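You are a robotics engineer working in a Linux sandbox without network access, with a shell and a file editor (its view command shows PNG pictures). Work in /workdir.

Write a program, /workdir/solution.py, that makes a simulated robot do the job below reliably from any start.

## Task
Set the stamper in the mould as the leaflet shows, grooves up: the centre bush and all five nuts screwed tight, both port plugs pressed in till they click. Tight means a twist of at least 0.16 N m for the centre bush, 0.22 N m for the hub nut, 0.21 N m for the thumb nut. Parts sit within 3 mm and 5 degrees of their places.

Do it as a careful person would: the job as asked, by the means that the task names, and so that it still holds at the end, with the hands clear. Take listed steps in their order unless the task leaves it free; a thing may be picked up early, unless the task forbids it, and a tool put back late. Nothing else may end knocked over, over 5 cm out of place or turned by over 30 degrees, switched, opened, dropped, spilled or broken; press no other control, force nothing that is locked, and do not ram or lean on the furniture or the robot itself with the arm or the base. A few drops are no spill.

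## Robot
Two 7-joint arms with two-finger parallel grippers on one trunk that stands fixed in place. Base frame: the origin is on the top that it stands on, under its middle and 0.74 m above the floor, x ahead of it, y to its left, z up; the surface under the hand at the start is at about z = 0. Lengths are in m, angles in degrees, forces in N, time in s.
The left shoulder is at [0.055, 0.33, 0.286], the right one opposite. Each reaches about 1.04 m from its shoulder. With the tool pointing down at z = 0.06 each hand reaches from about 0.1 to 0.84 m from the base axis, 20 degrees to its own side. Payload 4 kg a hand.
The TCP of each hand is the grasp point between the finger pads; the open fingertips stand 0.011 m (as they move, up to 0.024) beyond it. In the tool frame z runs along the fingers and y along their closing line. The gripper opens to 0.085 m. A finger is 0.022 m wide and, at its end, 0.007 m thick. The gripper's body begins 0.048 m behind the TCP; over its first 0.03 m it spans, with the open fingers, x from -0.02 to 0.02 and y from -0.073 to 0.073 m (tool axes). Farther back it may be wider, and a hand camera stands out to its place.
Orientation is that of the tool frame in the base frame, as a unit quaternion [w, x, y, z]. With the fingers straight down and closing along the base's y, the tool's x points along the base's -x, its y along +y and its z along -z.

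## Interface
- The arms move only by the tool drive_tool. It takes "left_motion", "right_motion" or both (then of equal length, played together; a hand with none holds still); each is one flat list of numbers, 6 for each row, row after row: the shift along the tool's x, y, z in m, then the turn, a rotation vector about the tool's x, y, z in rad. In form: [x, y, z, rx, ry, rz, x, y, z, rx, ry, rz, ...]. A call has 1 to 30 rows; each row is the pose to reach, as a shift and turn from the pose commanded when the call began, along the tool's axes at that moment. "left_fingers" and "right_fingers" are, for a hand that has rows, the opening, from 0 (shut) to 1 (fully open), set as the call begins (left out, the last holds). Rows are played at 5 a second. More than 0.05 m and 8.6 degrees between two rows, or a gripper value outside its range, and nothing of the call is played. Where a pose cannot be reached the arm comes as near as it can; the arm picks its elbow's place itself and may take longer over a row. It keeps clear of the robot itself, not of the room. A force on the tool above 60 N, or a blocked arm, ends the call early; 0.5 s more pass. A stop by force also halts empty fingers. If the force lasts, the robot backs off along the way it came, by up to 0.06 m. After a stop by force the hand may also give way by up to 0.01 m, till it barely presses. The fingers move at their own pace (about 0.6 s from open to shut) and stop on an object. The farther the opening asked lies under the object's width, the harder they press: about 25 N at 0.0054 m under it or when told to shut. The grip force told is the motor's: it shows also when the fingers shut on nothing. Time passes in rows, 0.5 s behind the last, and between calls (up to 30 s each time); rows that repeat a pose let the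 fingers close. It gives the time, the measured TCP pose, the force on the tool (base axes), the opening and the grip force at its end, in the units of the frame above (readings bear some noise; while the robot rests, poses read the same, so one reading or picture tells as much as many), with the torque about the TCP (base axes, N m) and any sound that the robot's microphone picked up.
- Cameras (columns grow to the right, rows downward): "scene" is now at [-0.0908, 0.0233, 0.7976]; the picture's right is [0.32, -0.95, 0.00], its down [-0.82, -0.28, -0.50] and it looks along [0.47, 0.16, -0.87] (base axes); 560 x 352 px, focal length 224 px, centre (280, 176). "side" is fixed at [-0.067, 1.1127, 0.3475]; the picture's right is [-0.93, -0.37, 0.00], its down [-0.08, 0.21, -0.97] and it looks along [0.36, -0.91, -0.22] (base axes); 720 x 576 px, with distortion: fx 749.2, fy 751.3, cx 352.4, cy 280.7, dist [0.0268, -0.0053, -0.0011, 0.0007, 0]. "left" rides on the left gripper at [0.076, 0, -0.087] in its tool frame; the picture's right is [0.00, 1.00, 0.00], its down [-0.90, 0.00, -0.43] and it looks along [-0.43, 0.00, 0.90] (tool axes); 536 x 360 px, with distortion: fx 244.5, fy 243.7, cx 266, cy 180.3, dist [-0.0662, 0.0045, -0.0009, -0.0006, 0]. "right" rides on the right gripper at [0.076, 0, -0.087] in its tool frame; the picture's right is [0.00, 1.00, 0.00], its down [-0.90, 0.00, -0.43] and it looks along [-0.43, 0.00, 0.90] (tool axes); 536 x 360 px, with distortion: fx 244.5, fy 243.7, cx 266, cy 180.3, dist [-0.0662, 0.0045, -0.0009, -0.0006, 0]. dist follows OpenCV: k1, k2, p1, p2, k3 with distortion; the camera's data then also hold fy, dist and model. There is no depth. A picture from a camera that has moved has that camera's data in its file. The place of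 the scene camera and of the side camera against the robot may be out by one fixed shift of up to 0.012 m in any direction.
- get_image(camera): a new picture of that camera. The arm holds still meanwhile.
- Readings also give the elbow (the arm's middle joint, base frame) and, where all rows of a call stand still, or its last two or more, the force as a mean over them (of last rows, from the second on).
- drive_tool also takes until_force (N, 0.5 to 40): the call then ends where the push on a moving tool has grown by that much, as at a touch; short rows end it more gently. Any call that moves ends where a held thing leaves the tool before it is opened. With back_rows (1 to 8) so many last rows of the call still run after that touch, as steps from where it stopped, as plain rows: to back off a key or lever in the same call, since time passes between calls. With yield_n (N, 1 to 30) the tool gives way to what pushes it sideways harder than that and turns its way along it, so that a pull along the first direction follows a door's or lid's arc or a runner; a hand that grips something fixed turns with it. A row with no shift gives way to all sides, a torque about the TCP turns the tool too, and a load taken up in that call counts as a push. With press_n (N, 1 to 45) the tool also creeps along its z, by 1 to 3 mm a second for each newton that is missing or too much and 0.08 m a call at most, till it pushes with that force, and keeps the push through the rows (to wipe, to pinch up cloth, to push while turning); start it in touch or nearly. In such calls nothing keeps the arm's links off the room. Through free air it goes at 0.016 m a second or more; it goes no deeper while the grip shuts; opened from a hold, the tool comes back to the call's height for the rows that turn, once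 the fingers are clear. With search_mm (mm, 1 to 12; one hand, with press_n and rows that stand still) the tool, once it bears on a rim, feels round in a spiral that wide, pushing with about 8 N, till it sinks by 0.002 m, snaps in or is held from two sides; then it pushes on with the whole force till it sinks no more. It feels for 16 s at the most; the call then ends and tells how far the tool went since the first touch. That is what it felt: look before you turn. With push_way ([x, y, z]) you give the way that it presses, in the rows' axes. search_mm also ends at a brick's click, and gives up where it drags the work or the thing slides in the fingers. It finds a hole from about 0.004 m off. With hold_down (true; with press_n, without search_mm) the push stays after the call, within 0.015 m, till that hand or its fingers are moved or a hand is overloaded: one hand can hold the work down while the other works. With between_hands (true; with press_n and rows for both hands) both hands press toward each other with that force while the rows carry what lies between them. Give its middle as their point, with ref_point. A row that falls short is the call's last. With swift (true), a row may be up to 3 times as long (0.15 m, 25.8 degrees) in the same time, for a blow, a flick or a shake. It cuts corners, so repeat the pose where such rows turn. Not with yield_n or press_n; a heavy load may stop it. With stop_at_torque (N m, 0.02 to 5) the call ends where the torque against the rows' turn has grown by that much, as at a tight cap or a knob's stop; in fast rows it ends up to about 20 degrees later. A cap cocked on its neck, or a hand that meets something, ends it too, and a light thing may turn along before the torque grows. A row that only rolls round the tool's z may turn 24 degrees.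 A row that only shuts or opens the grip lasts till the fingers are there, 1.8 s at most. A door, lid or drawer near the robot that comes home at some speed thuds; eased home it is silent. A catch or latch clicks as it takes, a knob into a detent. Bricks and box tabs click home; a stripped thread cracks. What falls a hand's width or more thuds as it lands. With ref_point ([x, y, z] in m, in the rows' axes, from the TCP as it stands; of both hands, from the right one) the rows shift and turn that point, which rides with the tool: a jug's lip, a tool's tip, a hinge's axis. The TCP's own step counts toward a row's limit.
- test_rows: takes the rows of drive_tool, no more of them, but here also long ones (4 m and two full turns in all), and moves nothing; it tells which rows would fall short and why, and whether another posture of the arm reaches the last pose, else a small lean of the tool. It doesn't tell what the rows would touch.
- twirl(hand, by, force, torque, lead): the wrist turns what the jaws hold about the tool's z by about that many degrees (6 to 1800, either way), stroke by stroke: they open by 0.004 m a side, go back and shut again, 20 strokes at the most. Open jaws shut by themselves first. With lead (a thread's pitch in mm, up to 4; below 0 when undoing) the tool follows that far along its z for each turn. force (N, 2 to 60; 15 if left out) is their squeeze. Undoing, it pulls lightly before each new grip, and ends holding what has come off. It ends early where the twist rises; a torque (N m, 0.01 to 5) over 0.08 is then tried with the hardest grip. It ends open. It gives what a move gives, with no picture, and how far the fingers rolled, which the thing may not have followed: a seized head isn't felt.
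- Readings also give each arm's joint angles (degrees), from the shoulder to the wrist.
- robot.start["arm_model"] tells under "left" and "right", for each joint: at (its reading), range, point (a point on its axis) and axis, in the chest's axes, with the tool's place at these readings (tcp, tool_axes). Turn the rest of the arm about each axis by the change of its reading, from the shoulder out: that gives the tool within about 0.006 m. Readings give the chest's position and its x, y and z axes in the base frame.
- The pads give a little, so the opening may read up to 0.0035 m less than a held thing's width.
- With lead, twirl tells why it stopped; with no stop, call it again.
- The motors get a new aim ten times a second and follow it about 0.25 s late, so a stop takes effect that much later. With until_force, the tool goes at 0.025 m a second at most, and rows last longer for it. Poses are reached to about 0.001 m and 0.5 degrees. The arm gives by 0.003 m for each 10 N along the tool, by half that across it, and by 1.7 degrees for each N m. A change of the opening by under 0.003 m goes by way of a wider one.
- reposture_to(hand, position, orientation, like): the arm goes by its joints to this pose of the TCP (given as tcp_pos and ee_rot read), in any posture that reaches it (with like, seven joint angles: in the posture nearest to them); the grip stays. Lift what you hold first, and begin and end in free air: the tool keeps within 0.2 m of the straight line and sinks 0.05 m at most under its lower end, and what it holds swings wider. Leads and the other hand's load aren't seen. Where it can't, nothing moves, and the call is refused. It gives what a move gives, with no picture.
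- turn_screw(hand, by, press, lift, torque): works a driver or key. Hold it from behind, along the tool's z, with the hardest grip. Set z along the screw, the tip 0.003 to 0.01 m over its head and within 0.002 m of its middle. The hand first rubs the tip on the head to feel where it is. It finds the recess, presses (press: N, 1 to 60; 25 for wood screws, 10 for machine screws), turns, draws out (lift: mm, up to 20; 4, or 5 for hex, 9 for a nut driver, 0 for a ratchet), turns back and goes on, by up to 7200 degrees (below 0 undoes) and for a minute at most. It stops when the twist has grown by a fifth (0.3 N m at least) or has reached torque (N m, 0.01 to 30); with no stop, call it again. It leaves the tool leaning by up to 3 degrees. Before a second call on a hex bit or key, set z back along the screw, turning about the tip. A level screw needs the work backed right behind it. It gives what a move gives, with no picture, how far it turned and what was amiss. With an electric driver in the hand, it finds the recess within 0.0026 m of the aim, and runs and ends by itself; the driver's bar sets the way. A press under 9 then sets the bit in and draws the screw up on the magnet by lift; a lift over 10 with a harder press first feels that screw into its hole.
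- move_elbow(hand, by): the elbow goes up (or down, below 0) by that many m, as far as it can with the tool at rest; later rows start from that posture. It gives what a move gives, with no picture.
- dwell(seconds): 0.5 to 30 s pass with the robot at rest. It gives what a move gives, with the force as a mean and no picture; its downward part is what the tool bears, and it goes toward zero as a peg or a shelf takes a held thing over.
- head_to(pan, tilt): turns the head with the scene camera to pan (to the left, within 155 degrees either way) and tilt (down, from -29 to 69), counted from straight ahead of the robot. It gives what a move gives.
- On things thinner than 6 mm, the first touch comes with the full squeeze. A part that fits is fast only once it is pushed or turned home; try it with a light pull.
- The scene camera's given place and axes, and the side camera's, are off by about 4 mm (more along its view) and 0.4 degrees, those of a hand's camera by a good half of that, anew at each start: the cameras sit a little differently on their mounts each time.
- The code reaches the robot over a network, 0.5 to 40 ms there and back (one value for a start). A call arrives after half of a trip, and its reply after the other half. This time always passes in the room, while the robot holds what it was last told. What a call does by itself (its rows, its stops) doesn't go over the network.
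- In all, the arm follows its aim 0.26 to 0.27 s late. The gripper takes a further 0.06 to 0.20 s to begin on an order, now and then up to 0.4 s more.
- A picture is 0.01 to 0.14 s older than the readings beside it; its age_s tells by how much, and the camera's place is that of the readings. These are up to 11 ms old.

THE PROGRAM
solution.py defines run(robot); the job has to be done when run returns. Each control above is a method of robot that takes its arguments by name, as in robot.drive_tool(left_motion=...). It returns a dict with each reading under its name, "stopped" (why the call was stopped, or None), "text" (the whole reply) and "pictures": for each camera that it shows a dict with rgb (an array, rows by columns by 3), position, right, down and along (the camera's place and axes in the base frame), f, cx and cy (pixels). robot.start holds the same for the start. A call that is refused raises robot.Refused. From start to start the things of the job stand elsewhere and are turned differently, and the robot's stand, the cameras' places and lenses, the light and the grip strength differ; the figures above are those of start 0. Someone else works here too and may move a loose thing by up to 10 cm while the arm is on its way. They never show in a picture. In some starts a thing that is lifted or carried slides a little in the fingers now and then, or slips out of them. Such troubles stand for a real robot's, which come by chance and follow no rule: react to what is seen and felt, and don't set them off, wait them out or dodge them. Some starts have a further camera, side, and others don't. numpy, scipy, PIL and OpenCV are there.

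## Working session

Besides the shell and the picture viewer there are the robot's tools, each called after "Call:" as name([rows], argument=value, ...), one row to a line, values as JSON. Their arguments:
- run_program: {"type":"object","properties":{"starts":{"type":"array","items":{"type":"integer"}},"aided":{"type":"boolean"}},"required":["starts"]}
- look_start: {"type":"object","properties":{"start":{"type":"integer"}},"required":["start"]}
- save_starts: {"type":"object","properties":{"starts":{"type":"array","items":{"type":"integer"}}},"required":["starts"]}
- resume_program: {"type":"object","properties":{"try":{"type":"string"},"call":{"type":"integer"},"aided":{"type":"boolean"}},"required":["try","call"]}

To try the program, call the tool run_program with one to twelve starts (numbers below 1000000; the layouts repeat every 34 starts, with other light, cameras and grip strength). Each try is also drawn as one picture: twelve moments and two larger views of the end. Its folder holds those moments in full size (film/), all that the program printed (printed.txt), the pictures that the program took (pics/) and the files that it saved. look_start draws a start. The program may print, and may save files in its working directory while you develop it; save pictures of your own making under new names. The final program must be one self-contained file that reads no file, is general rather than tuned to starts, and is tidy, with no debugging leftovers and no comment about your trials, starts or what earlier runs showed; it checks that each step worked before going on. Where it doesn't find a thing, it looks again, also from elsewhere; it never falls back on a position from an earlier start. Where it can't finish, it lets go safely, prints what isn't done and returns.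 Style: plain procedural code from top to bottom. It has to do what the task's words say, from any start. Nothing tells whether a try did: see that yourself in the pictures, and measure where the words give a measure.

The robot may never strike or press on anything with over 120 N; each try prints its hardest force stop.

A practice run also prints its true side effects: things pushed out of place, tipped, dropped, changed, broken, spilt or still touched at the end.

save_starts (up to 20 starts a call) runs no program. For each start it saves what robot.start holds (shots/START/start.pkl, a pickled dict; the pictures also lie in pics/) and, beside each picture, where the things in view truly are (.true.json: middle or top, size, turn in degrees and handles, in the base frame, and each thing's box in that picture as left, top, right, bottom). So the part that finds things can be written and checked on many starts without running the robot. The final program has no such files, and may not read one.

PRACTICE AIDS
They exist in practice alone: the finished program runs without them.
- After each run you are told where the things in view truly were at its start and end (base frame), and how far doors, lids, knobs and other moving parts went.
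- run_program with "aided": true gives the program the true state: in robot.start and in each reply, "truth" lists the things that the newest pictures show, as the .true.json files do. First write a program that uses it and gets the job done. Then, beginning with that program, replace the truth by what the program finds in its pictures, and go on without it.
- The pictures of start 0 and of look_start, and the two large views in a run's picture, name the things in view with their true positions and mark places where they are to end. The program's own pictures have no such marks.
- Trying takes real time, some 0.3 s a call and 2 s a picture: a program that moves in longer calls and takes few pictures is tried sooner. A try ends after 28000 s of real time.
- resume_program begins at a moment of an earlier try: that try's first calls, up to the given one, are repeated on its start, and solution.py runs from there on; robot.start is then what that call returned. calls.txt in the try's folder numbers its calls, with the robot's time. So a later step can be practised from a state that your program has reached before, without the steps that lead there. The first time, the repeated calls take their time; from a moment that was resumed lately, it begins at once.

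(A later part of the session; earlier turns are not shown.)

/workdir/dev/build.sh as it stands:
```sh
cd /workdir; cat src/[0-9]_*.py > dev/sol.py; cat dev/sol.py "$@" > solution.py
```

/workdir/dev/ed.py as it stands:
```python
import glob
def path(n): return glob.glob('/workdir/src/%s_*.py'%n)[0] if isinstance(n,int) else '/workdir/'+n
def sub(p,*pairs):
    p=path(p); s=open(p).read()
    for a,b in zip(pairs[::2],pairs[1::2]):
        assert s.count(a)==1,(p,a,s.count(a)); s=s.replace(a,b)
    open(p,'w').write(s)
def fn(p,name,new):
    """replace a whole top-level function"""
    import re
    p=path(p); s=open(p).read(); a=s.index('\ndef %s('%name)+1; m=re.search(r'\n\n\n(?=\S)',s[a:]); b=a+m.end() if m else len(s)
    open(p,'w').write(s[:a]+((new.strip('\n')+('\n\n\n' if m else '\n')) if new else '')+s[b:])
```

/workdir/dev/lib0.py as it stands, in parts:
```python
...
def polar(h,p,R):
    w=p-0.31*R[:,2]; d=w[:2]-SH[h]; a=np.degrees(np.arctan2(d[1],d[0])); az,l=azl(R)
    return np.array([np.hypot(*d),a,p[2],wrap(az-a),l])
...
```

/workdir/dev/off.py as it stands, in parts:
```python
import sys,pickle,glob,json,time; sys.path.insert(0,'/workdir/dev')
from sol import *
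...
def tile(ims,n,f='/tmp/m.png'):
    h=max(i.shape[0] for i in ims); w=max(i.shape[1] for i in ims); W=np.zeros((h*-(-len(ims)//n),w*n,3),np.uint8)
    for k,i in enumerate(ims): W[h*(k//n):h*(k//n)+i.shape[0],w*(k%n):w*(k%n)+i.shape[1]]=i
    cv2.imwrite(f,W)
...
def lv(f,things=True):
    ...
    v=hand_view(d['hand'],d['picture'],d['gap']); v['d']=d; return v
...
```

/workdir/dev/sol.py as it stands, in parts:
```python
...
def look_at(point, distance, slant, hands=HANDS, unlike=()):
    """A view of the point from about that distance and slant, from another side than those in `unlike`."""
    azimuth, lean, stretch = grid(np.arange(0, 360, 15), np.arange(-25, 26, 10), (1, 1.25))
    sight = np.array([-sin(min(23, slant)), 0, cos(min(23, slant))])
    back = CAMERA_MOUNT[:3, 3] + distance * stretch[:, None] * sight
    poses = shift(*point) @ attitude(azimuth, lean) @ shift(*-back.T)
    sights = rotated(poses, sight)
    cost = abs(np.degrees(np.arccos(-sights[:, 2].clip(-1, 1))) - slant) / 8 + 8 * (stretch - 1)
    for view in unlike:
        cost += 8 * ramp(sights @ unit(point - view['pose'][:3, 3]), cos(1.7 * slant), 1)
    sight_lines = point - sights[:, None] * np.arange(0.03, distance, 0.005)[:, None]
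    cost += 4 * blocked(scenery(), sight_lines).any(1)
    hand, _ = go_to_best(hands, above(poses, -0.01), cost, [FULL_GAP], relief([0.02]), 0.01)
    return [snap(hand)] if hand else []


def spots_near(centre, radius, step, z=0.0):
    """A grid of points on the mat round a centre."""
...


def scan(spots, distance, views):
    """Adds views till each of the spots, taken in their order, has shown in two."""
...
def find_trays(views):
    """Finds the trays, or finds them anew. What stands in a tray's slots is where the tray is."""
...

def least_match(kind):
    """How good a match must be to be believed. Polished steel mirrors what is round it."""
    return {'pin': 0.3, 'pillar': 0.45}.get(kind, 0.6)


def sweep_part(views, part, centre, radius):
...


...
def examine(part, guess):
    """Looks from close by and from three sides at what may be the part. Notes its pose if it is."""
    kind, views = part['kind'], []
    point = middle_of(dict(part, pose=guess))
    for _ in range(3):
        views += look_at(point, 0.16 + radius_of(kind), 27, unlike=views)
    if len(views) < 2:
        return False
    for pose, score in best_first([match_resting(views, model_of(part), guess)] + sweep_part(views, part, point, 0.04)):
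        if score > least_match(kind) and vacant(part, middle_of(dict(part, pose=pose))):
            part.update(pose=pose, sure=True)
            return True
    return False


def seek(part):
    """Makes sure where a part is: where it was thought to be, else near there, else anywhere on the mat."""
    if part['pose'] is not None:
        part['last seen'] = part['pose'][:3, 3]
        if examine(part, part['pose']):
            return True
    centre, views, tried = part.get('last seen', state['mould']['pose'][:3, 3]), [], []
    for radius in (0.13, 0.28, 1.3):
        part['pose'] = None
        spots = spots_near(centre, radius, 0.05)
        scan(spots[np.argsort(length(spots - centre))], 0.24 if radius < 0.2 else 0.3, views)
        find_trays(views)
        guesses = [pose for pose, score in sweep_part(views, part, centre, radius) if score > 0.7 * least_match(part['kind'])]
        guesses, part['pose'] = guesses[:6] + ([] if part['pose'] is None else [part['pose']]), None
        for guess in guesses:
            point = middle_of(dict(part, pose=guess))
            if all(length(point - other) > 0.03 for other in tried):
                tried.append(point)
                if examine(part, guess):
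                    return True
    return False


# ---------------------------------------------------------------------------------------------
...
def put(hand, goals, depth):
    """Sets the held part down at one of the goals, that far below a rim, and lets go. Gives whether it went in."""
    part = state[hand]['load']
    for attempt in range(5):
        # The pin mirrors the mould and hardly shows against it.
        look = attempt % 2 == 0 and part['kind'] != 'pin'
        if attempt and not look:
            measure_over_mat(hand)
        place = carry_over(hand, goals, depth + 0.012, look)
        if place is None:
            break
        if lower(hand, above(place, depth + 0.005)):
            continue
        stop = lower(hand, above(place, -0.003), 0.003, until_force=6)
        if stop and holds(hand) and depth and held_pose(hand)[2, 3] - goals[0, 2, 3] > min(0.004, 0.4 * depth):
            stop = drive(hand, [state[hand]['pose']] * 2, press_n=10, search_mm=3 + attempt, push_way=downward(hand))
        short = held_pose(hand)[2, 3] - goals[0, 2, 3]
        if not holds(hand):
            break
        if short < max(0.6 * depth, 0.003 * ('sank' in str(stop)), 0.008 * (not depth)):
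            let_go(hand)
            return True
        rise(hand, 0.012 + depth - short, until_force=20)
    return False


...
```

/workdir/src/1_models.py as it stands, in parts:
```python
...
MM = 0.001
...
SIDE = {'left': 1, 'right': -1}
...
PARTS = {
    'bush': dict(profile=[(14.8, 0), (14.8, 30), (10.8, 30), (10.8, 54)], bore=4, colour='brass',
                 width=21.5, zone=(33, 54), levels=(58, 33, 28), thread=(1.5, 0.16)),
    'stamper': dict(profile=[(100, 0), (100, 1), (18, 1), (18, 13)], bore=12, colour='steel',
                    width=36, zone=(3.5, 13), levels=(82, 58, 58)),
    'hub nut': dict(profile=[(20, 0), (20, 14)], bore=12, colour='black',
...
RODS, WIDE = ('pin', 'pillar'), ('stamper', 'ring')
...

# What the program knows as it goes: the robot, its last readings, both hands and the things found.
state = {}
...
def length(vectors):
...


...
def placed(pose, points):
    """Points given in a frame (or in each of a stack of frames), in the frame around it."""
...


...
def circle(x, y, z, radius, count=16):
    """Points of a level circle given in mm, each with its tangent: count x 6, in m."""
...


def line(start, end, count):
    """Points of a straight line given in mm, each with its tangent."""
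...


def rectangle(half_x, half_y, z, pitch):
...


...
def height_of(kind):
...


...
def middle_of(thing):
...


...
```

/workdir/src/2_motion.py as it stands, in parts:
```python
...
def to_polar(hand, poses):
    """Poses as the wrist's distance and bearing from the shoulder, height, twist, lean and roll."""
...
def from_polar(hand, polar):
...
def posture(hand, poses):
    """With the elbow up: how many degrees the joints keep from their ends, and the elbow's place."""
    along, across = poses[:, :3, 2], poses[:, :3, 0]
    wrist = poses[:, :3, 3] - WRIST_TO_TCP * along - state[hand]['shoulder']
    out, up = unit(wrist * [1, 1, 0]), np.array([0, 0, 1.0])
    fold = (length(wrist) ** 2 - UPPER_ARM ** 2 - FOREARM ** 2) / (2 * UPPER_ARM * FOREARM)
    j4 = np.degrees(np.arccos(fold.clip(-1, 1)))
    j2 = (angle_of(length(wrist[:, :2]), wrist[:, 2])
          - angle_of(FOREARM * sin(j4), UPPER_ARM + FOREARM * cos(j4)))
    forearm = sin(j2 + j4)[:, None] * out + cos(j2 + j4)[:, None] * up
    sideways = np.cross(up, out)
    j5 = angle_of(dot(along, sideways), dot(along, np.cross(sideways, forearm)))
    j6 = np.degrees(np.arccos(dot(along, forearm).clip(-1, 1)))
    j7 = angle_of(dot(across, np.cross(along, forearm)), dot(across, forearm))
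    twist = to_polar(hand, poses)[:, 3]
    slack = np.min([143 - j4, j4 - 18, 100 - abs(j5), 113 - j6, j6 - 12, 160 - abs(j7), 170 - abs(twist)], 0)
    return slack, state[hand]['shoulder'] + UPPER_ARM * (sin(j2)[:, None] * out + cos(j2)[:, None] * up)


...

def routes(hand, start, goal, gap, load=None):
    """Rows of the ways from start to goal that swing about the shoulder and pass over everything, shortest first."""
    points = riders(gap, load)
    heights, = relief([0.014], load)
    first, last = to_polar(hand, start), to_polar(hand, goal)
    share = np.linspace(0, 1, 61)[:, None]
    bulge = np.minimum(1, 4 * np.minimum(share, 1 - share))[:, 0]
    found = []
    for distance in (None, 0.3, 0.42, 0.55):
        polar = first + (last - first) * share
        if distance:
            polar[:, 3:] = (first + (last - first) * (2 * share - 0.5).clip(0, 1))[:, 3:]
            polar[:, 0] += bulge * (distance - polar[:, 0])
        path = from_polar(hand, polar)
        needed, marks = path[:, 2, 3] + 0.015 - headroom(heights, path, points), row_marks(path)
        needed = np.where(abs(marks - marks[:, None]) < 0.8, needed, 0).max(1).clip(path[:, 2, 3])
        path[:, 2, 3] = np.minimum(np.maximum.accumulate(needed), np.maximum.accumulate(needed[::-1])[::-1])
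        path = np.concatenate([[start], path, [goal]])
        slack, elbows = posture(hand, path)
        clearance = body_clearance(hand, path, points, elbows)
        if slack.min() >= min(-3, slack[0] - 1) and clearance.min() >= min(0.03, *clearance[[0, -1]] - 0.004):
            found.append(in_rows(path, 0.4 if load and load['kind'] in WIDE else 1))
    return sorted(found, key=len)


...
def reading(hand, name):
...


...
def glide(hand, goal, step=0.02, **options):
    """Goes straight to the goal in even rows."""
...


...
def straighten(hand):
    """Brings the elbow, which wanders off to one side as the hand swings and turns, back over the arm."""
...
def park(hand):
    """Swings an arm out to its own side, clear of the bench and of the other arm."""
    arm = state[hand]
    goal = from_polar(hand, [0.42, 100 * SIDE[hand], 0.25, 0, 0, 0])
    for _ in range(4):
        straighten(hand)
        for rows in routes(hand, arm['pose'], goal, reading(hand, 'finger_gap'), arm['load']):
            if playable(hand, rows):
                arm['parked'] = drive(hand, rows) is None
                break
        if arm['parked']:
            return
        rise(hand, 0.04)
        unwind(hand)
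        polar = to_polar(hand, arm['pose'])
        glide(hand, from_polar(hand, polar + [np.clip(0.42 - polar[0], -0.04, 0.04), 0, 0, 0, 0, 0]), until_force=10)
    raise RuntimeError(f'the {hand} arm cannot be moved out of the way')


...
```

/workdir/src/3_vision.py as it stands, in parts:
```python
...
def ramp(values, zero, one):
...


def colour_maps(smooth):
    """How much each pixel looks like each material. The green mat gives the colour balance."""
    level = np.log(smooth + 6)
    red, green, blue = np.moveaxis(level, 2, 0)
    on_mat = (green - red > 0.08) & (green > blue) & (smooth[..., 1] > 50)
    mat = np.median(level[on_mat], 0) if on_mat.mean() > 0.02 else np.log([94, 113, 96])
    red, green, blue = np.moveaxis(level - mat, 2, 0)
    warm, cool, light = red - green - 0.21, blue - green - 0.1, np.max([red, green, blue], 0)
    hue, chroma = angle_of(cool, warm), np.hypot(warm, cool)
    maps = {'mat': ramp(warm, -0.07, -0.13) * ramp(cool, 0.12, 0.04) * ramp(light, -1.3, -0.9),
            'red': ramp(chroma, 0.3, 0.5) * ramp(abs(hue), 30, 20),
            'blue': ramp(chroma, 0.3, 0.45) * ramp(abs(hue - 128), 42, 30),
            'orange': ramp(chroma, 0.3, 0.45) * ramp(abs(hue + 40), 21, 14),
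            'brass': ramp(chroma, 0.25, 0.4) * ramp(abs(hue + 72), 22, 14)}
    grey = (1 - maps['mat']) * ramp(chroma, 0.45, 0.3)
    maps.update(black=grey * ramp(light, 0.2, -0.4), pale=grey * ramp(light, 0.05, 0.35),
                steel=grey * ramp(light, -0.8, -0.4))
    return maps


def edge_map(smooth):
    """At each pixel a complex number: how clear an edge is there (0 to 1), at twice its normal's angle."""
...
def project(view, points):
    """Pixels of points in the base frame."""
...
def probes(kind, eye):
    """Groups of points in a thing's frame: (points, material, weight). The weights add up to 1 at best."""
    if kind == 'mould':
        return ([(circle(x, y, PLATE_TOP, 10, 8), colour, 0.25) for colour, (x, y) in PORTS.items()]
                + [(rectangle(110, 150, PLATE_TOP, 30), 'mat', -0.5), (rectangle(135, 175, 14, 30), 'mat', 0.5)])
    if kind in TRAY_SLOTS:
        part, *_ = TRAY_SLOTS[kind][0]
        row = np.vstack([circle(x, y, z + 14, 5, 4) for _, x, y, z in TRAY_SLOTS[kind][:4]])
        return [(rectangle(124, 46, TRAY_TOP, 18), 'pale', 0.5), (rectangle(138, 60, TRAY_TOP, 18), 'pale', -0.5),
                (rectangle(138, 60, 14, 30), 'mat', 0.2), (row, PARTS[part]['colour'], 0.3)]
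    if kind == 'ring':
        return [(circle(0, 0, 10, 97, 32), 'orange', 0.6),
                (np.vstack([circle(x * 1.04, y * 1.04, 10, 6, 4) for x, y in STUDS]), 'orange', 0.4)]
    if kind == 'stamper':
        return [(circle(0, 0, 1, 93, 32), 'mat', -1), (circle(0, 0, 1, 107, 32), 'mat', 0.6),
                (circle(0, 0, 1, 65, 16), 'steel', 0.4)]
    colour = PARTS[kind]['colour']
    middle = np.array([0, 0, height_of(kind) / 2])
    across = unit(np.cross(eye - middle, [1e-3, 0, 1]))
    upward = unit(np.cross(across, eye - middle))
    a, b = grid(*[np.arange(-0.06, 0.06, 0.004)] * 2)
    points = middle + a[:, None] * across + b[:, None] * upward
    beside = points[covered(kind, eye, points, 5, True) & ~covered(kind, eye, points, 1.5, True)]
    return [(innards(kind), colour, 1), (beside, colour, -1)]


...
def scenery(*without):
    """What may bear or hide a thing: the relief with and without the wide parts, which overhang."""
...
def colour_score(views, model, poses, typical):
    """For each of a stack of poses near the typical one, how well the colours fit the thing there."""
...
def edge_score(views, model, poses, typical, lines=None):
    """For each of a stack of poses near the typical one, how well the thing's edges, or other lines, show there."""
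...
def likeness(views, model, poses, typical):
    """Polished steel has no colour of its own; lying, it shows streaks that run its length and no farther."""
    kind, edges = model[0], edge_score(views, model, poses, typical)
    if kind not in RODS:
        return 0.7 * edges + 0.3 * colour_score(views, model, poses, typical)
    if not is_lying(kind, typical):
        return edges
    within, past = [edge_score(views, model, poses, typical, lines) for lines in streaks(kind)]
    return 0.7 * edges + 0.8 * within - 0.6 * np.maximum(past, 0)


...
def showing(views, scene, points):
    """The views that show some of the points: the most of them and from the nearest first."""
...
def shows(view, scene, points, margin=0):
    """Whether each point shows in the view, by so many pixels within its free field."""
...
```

```bash
cd /workdir && python3 - <<'E'
import sys; sys.path.insert(0,'dev')
from ed import *
sub(1,"colour='steel',\n                width=7","colour='glint',\n                width=7","colour='steel',\n                   width=22","colour='gleam',\n                   width=22")
sub(3,"""                steel=grey * ramp(light, -0.8, -0.4))
""","""                steel=grey * ramp(light, -0.8, -0.4))
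    for name, width in (('glint', 11), ('gleam', 23)):  # a highlight narrower than so many pixels
        highlight = cv2.morphologyEx(green, cv2.MORPH_TOPHAT, np.ones((width, width)))
        maps[name] = ramp(cv2.dilate(highlight, np.ones((3, 3))), 0.004 * width, 0.015 * width)
""","""    colour = PARTS[kind]['colour']
""","""    colour = PARTS[kind]['colour']
    if kind in RODS:
        return [(line((0, 0, 4), (0, 0, height_of(kind) / MM - 4), 18), colour, 1)]
""","""    return 0.7 * edges + 0.8 * within - 0.6 * np.maximum(past, 0)""","""    shine = np.minimum(1, 0.4 + colour_score(views, model, poses, typical))
    return shine * (0.7 * edges + 0.8 * within - 0.6 * np.maximum(past, 0))""",
"lying, it shows streaks that","lying, it shines in streaks that")
fn(4,'least_match','')
sub(1,"# What the program knows","# How well a thing must match a picture to be believed, and to be worth a thought\nGOOD_MATCH, FAIR_MATCH = 0.57, 0.35\n\n# What the program knows")
import glob,re
for f in glob.glob('src/*.py'):
    s=open(f).read(); s=re.sub(r"0\.7 \* least_match\(.*?\)(?=[\]:])","FAIR_MATCH",s); s=re.sub(r"least_match\((kind|part\['kind'\])\)","GOOD_MATCH",s); open(f,'w').write(s)
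fn(4,'seek','''
def seek(part):
    """Makes sure where a part is: where it was thought to be, else near there, else anywhere on the mat."""
    if part['pose'] is not None:
        part['last seen'] = part['pose'][:3, 3]
        if examine(part, part['pose']):
            return True
    centre, views, tried = part.get('last seen', state['mould']['pose'][:3, 3]), [], []
    for radius, least in ((0.13, GOOD_MATCH), (0.28, GOOD_MATCH), (1.3, GOOD_MATCH), (1.3, FAIR_MATCH)):
        spots = spots_near(centre, radius, 0.03)
        scan(spots[np.argsort(length(spots - centre))], 0.24 if radius < 0.2 else 0.3, views)
        find_trays(views)
        in_tray, part['pose'] = [] if part['pose'] is None else [part['pose']], None
        for guess in [pose for pose, score in sweep_part(views, part, centre, radius) if score > least] + in_tray:
            point = middle_of(dict(part, pose=guess))
            if all(length(point - other) > 0.03 for other in tried):
                tried.append(point)
                if examine(part, guess):
                    return True
                # It may have been on the move, so that these views are out of date.
                views = [view for view in views if not shows(view, scenery(), point[None])]
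    return False
''')
sub(4,"""    kind, views = part['kind'], []
    point = middle_of(dict(part, pose=guess))
""","""    kind, views = part['kind'], []
    point, part['pose'] = middle_of(dict(part, pose=guess)), None
""","np.arange(0.03, distance, 0.005)","np.arange(0.012, distance, 0.004)")
sub(2,"""    twist = to_polar(hand, poses)[:, 3]
    slack = np.min([143 - j4, j4 - 18, 100 - abs(j5), 113 - j6, j6 - 12, 160 - abs(j7), 170 - abs(twist)], 0)
""","""    _, bearing, _, twist, _, _ = to_polar(hand, poses).T
    slack = np.min([100 + SIDE[hand] * bearing, 143 - j4, j4 - 18, 100 - abs(j5), 113 - j6, j6 - 12,
                    160 - abs(j7), 170 - abs(twist)], 0)
""",'''def routes(hand, start, goal, gap, load=None):
    """Rows of the ways from start to goal that swing about the shoulder and pass over everything, shortest first."""
''','''def routes(hand, start, goal, gap, load, choosy=True):
    """Rows of the ways from start to goal that swing about the shoulder and pass over everything, shortest first.

    If choosy, only those that keep within the arm's reach and well clear of the robot itself.
    """
''',"""        if slack.min() >= min(-3, slack[0] - 1) and clearance.min() >= min(0.03, *clearance[[0, -1]] - 0.004):
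""","""        easy = slack.min() >= min(-3, slack[0] - 1) and clearance.min() >= min(0.03, *clearance[[0, -1]] - 0.004)
        if easy or not choosy:
""","""    for _ in range(4):
        straighten(hand)
        for rows in routes(hand, arm['pose'], goal, reading(hand, 'finger_gap'), arm['load']):""","""    for attempt in range(5):
        straighten(hand)
        for rows in routes(hand, arm['pose'], goal, reading(hand, 'finger_gap'), arm['load'], choosy=not attempt):""",
"""        glide(hand, from_polar(hand, polar + [np.clip(0.42 - polar[0], -0.04, 0.04), 0, 0, 0, 0, 0]), until_force=10)""",
"""        polar[:2] += np.clip([0.42, 0] - polar[:2], [-0.03, -15], [0.03, 15])
        glide(hand, from_polar(hand, polar), until_force=10)""")
E
sh dev/build.sh; grep -n least_match src/*; cd dev; cat > /tmp/a.py <<'E'
import sys; sys.path.insert(0,'/workdir/dev')
from off import *
F=sorted(glob.glob('/workdir/runs/022_start17/v*.pkl')); V=[lv(f) for f in F[6:60]]; M=state['mould']['pose']; V=showing(V,scenery(),placed(M,rectangle(110,150,29,20)[:,:3]))[:9]; ims=[]
for z in (.028,.033):
    x,y=np.mgrid[.13:-.13:-.0005,.17:-.17:-.0005]; S=[]
    for v in V:
        px=project(v,placed(M,np.c_[x.ravel(),y.ravel(),np.full(x.size,z)])).reshape(x.shape+(2,)).astype(np.float32)
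        S.append(cv2.remap(v['picture']['rgb'][...,::-1].copy(),px[...,0],px[...,1],cv2.INTER_CUBIC))
    ims.append(np.mean(S,0).astype(np.uint8))
tile(ims,2)
R=[]
for x in range(98,116):
  for y in range(36,54):
    for z in range(26,40): 
      E=np.vstack([circle(a*x,b*y,z,5.6,12) for a in(1,-1) for b in(1,-1)]); R.append((round(edge_score(V,('mould',scenery() if not R else SC),M,M,E),2),x,y,z)) if (x-y+z)%3==0 else 0; SC=SC if 'SC' in dir() else scenery()
print(sorted(R)[::-1][:4])
E
python3 /tmp/a.py
```

```text
[(np.float64(0.58), 107, 45, 31), (np.float64(0.57), 107, 45, 28), (np.float64(0.54), 108, 45, 30), (np.float64(0.54), 107, 44, 30)]
```

View /tmp/m.png

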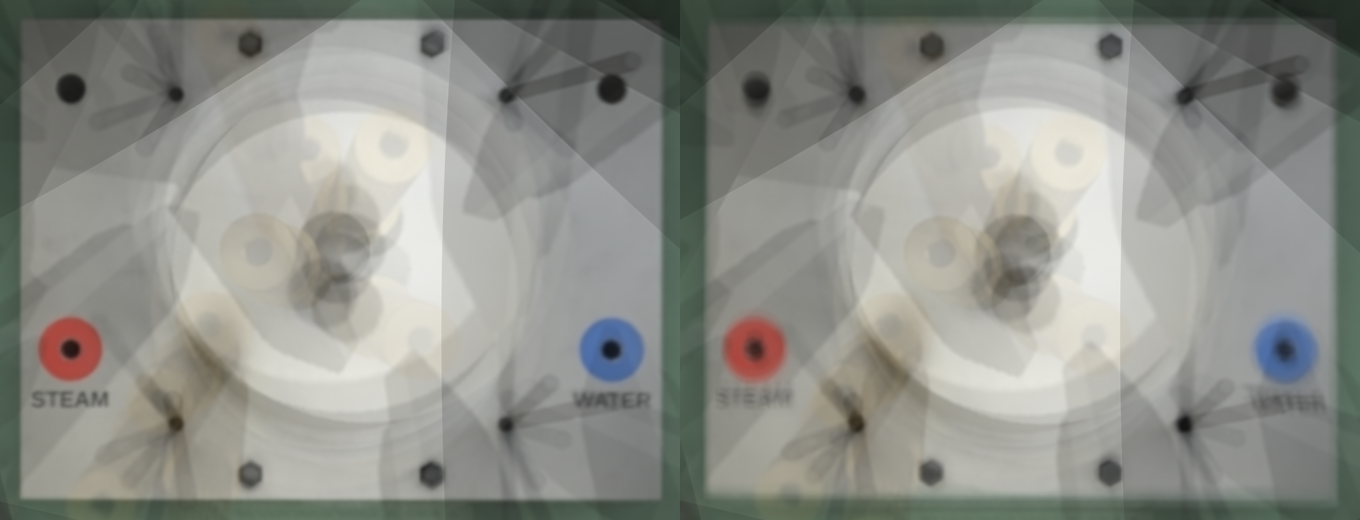

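```bash
cd /workdir; ls; wc -l src/*.py solution.py; ls dev; cat dev/build.sh
```

```text
dev
pics
runs
shots
solution.py
src
start0
   260 src/1_models.py
   383 src/2_motion.py
   479 src/3_vision.py
   188 src/4_finding.py
   417 src/5_handling.py
    97 src/6_job.py
  1824 solution.py
  3648 total
B
E
L
S
T
ba0.py
build.sh
cal14.pkl
col0.py
drop.py
ed.py
eps.py
ev.py
fit0.py
geo.py
h_base.py
lay.py
leaflet.png
lib0.py
mont.py
moulds.pkl
mv.py
off.py
ortho.py
show.sh
sol.py
st.py
t1.py
t10.py
t2.py
t3.py
t4.py
t5.py
t6.py
t7.py
t8.py
t9.py
v.py
x1.py
x2.py
x3.py
cd /workdir; cat src/[0-9]_*.py > dev/sol.py; cat dev/sol.py "$@" > solution.py
```

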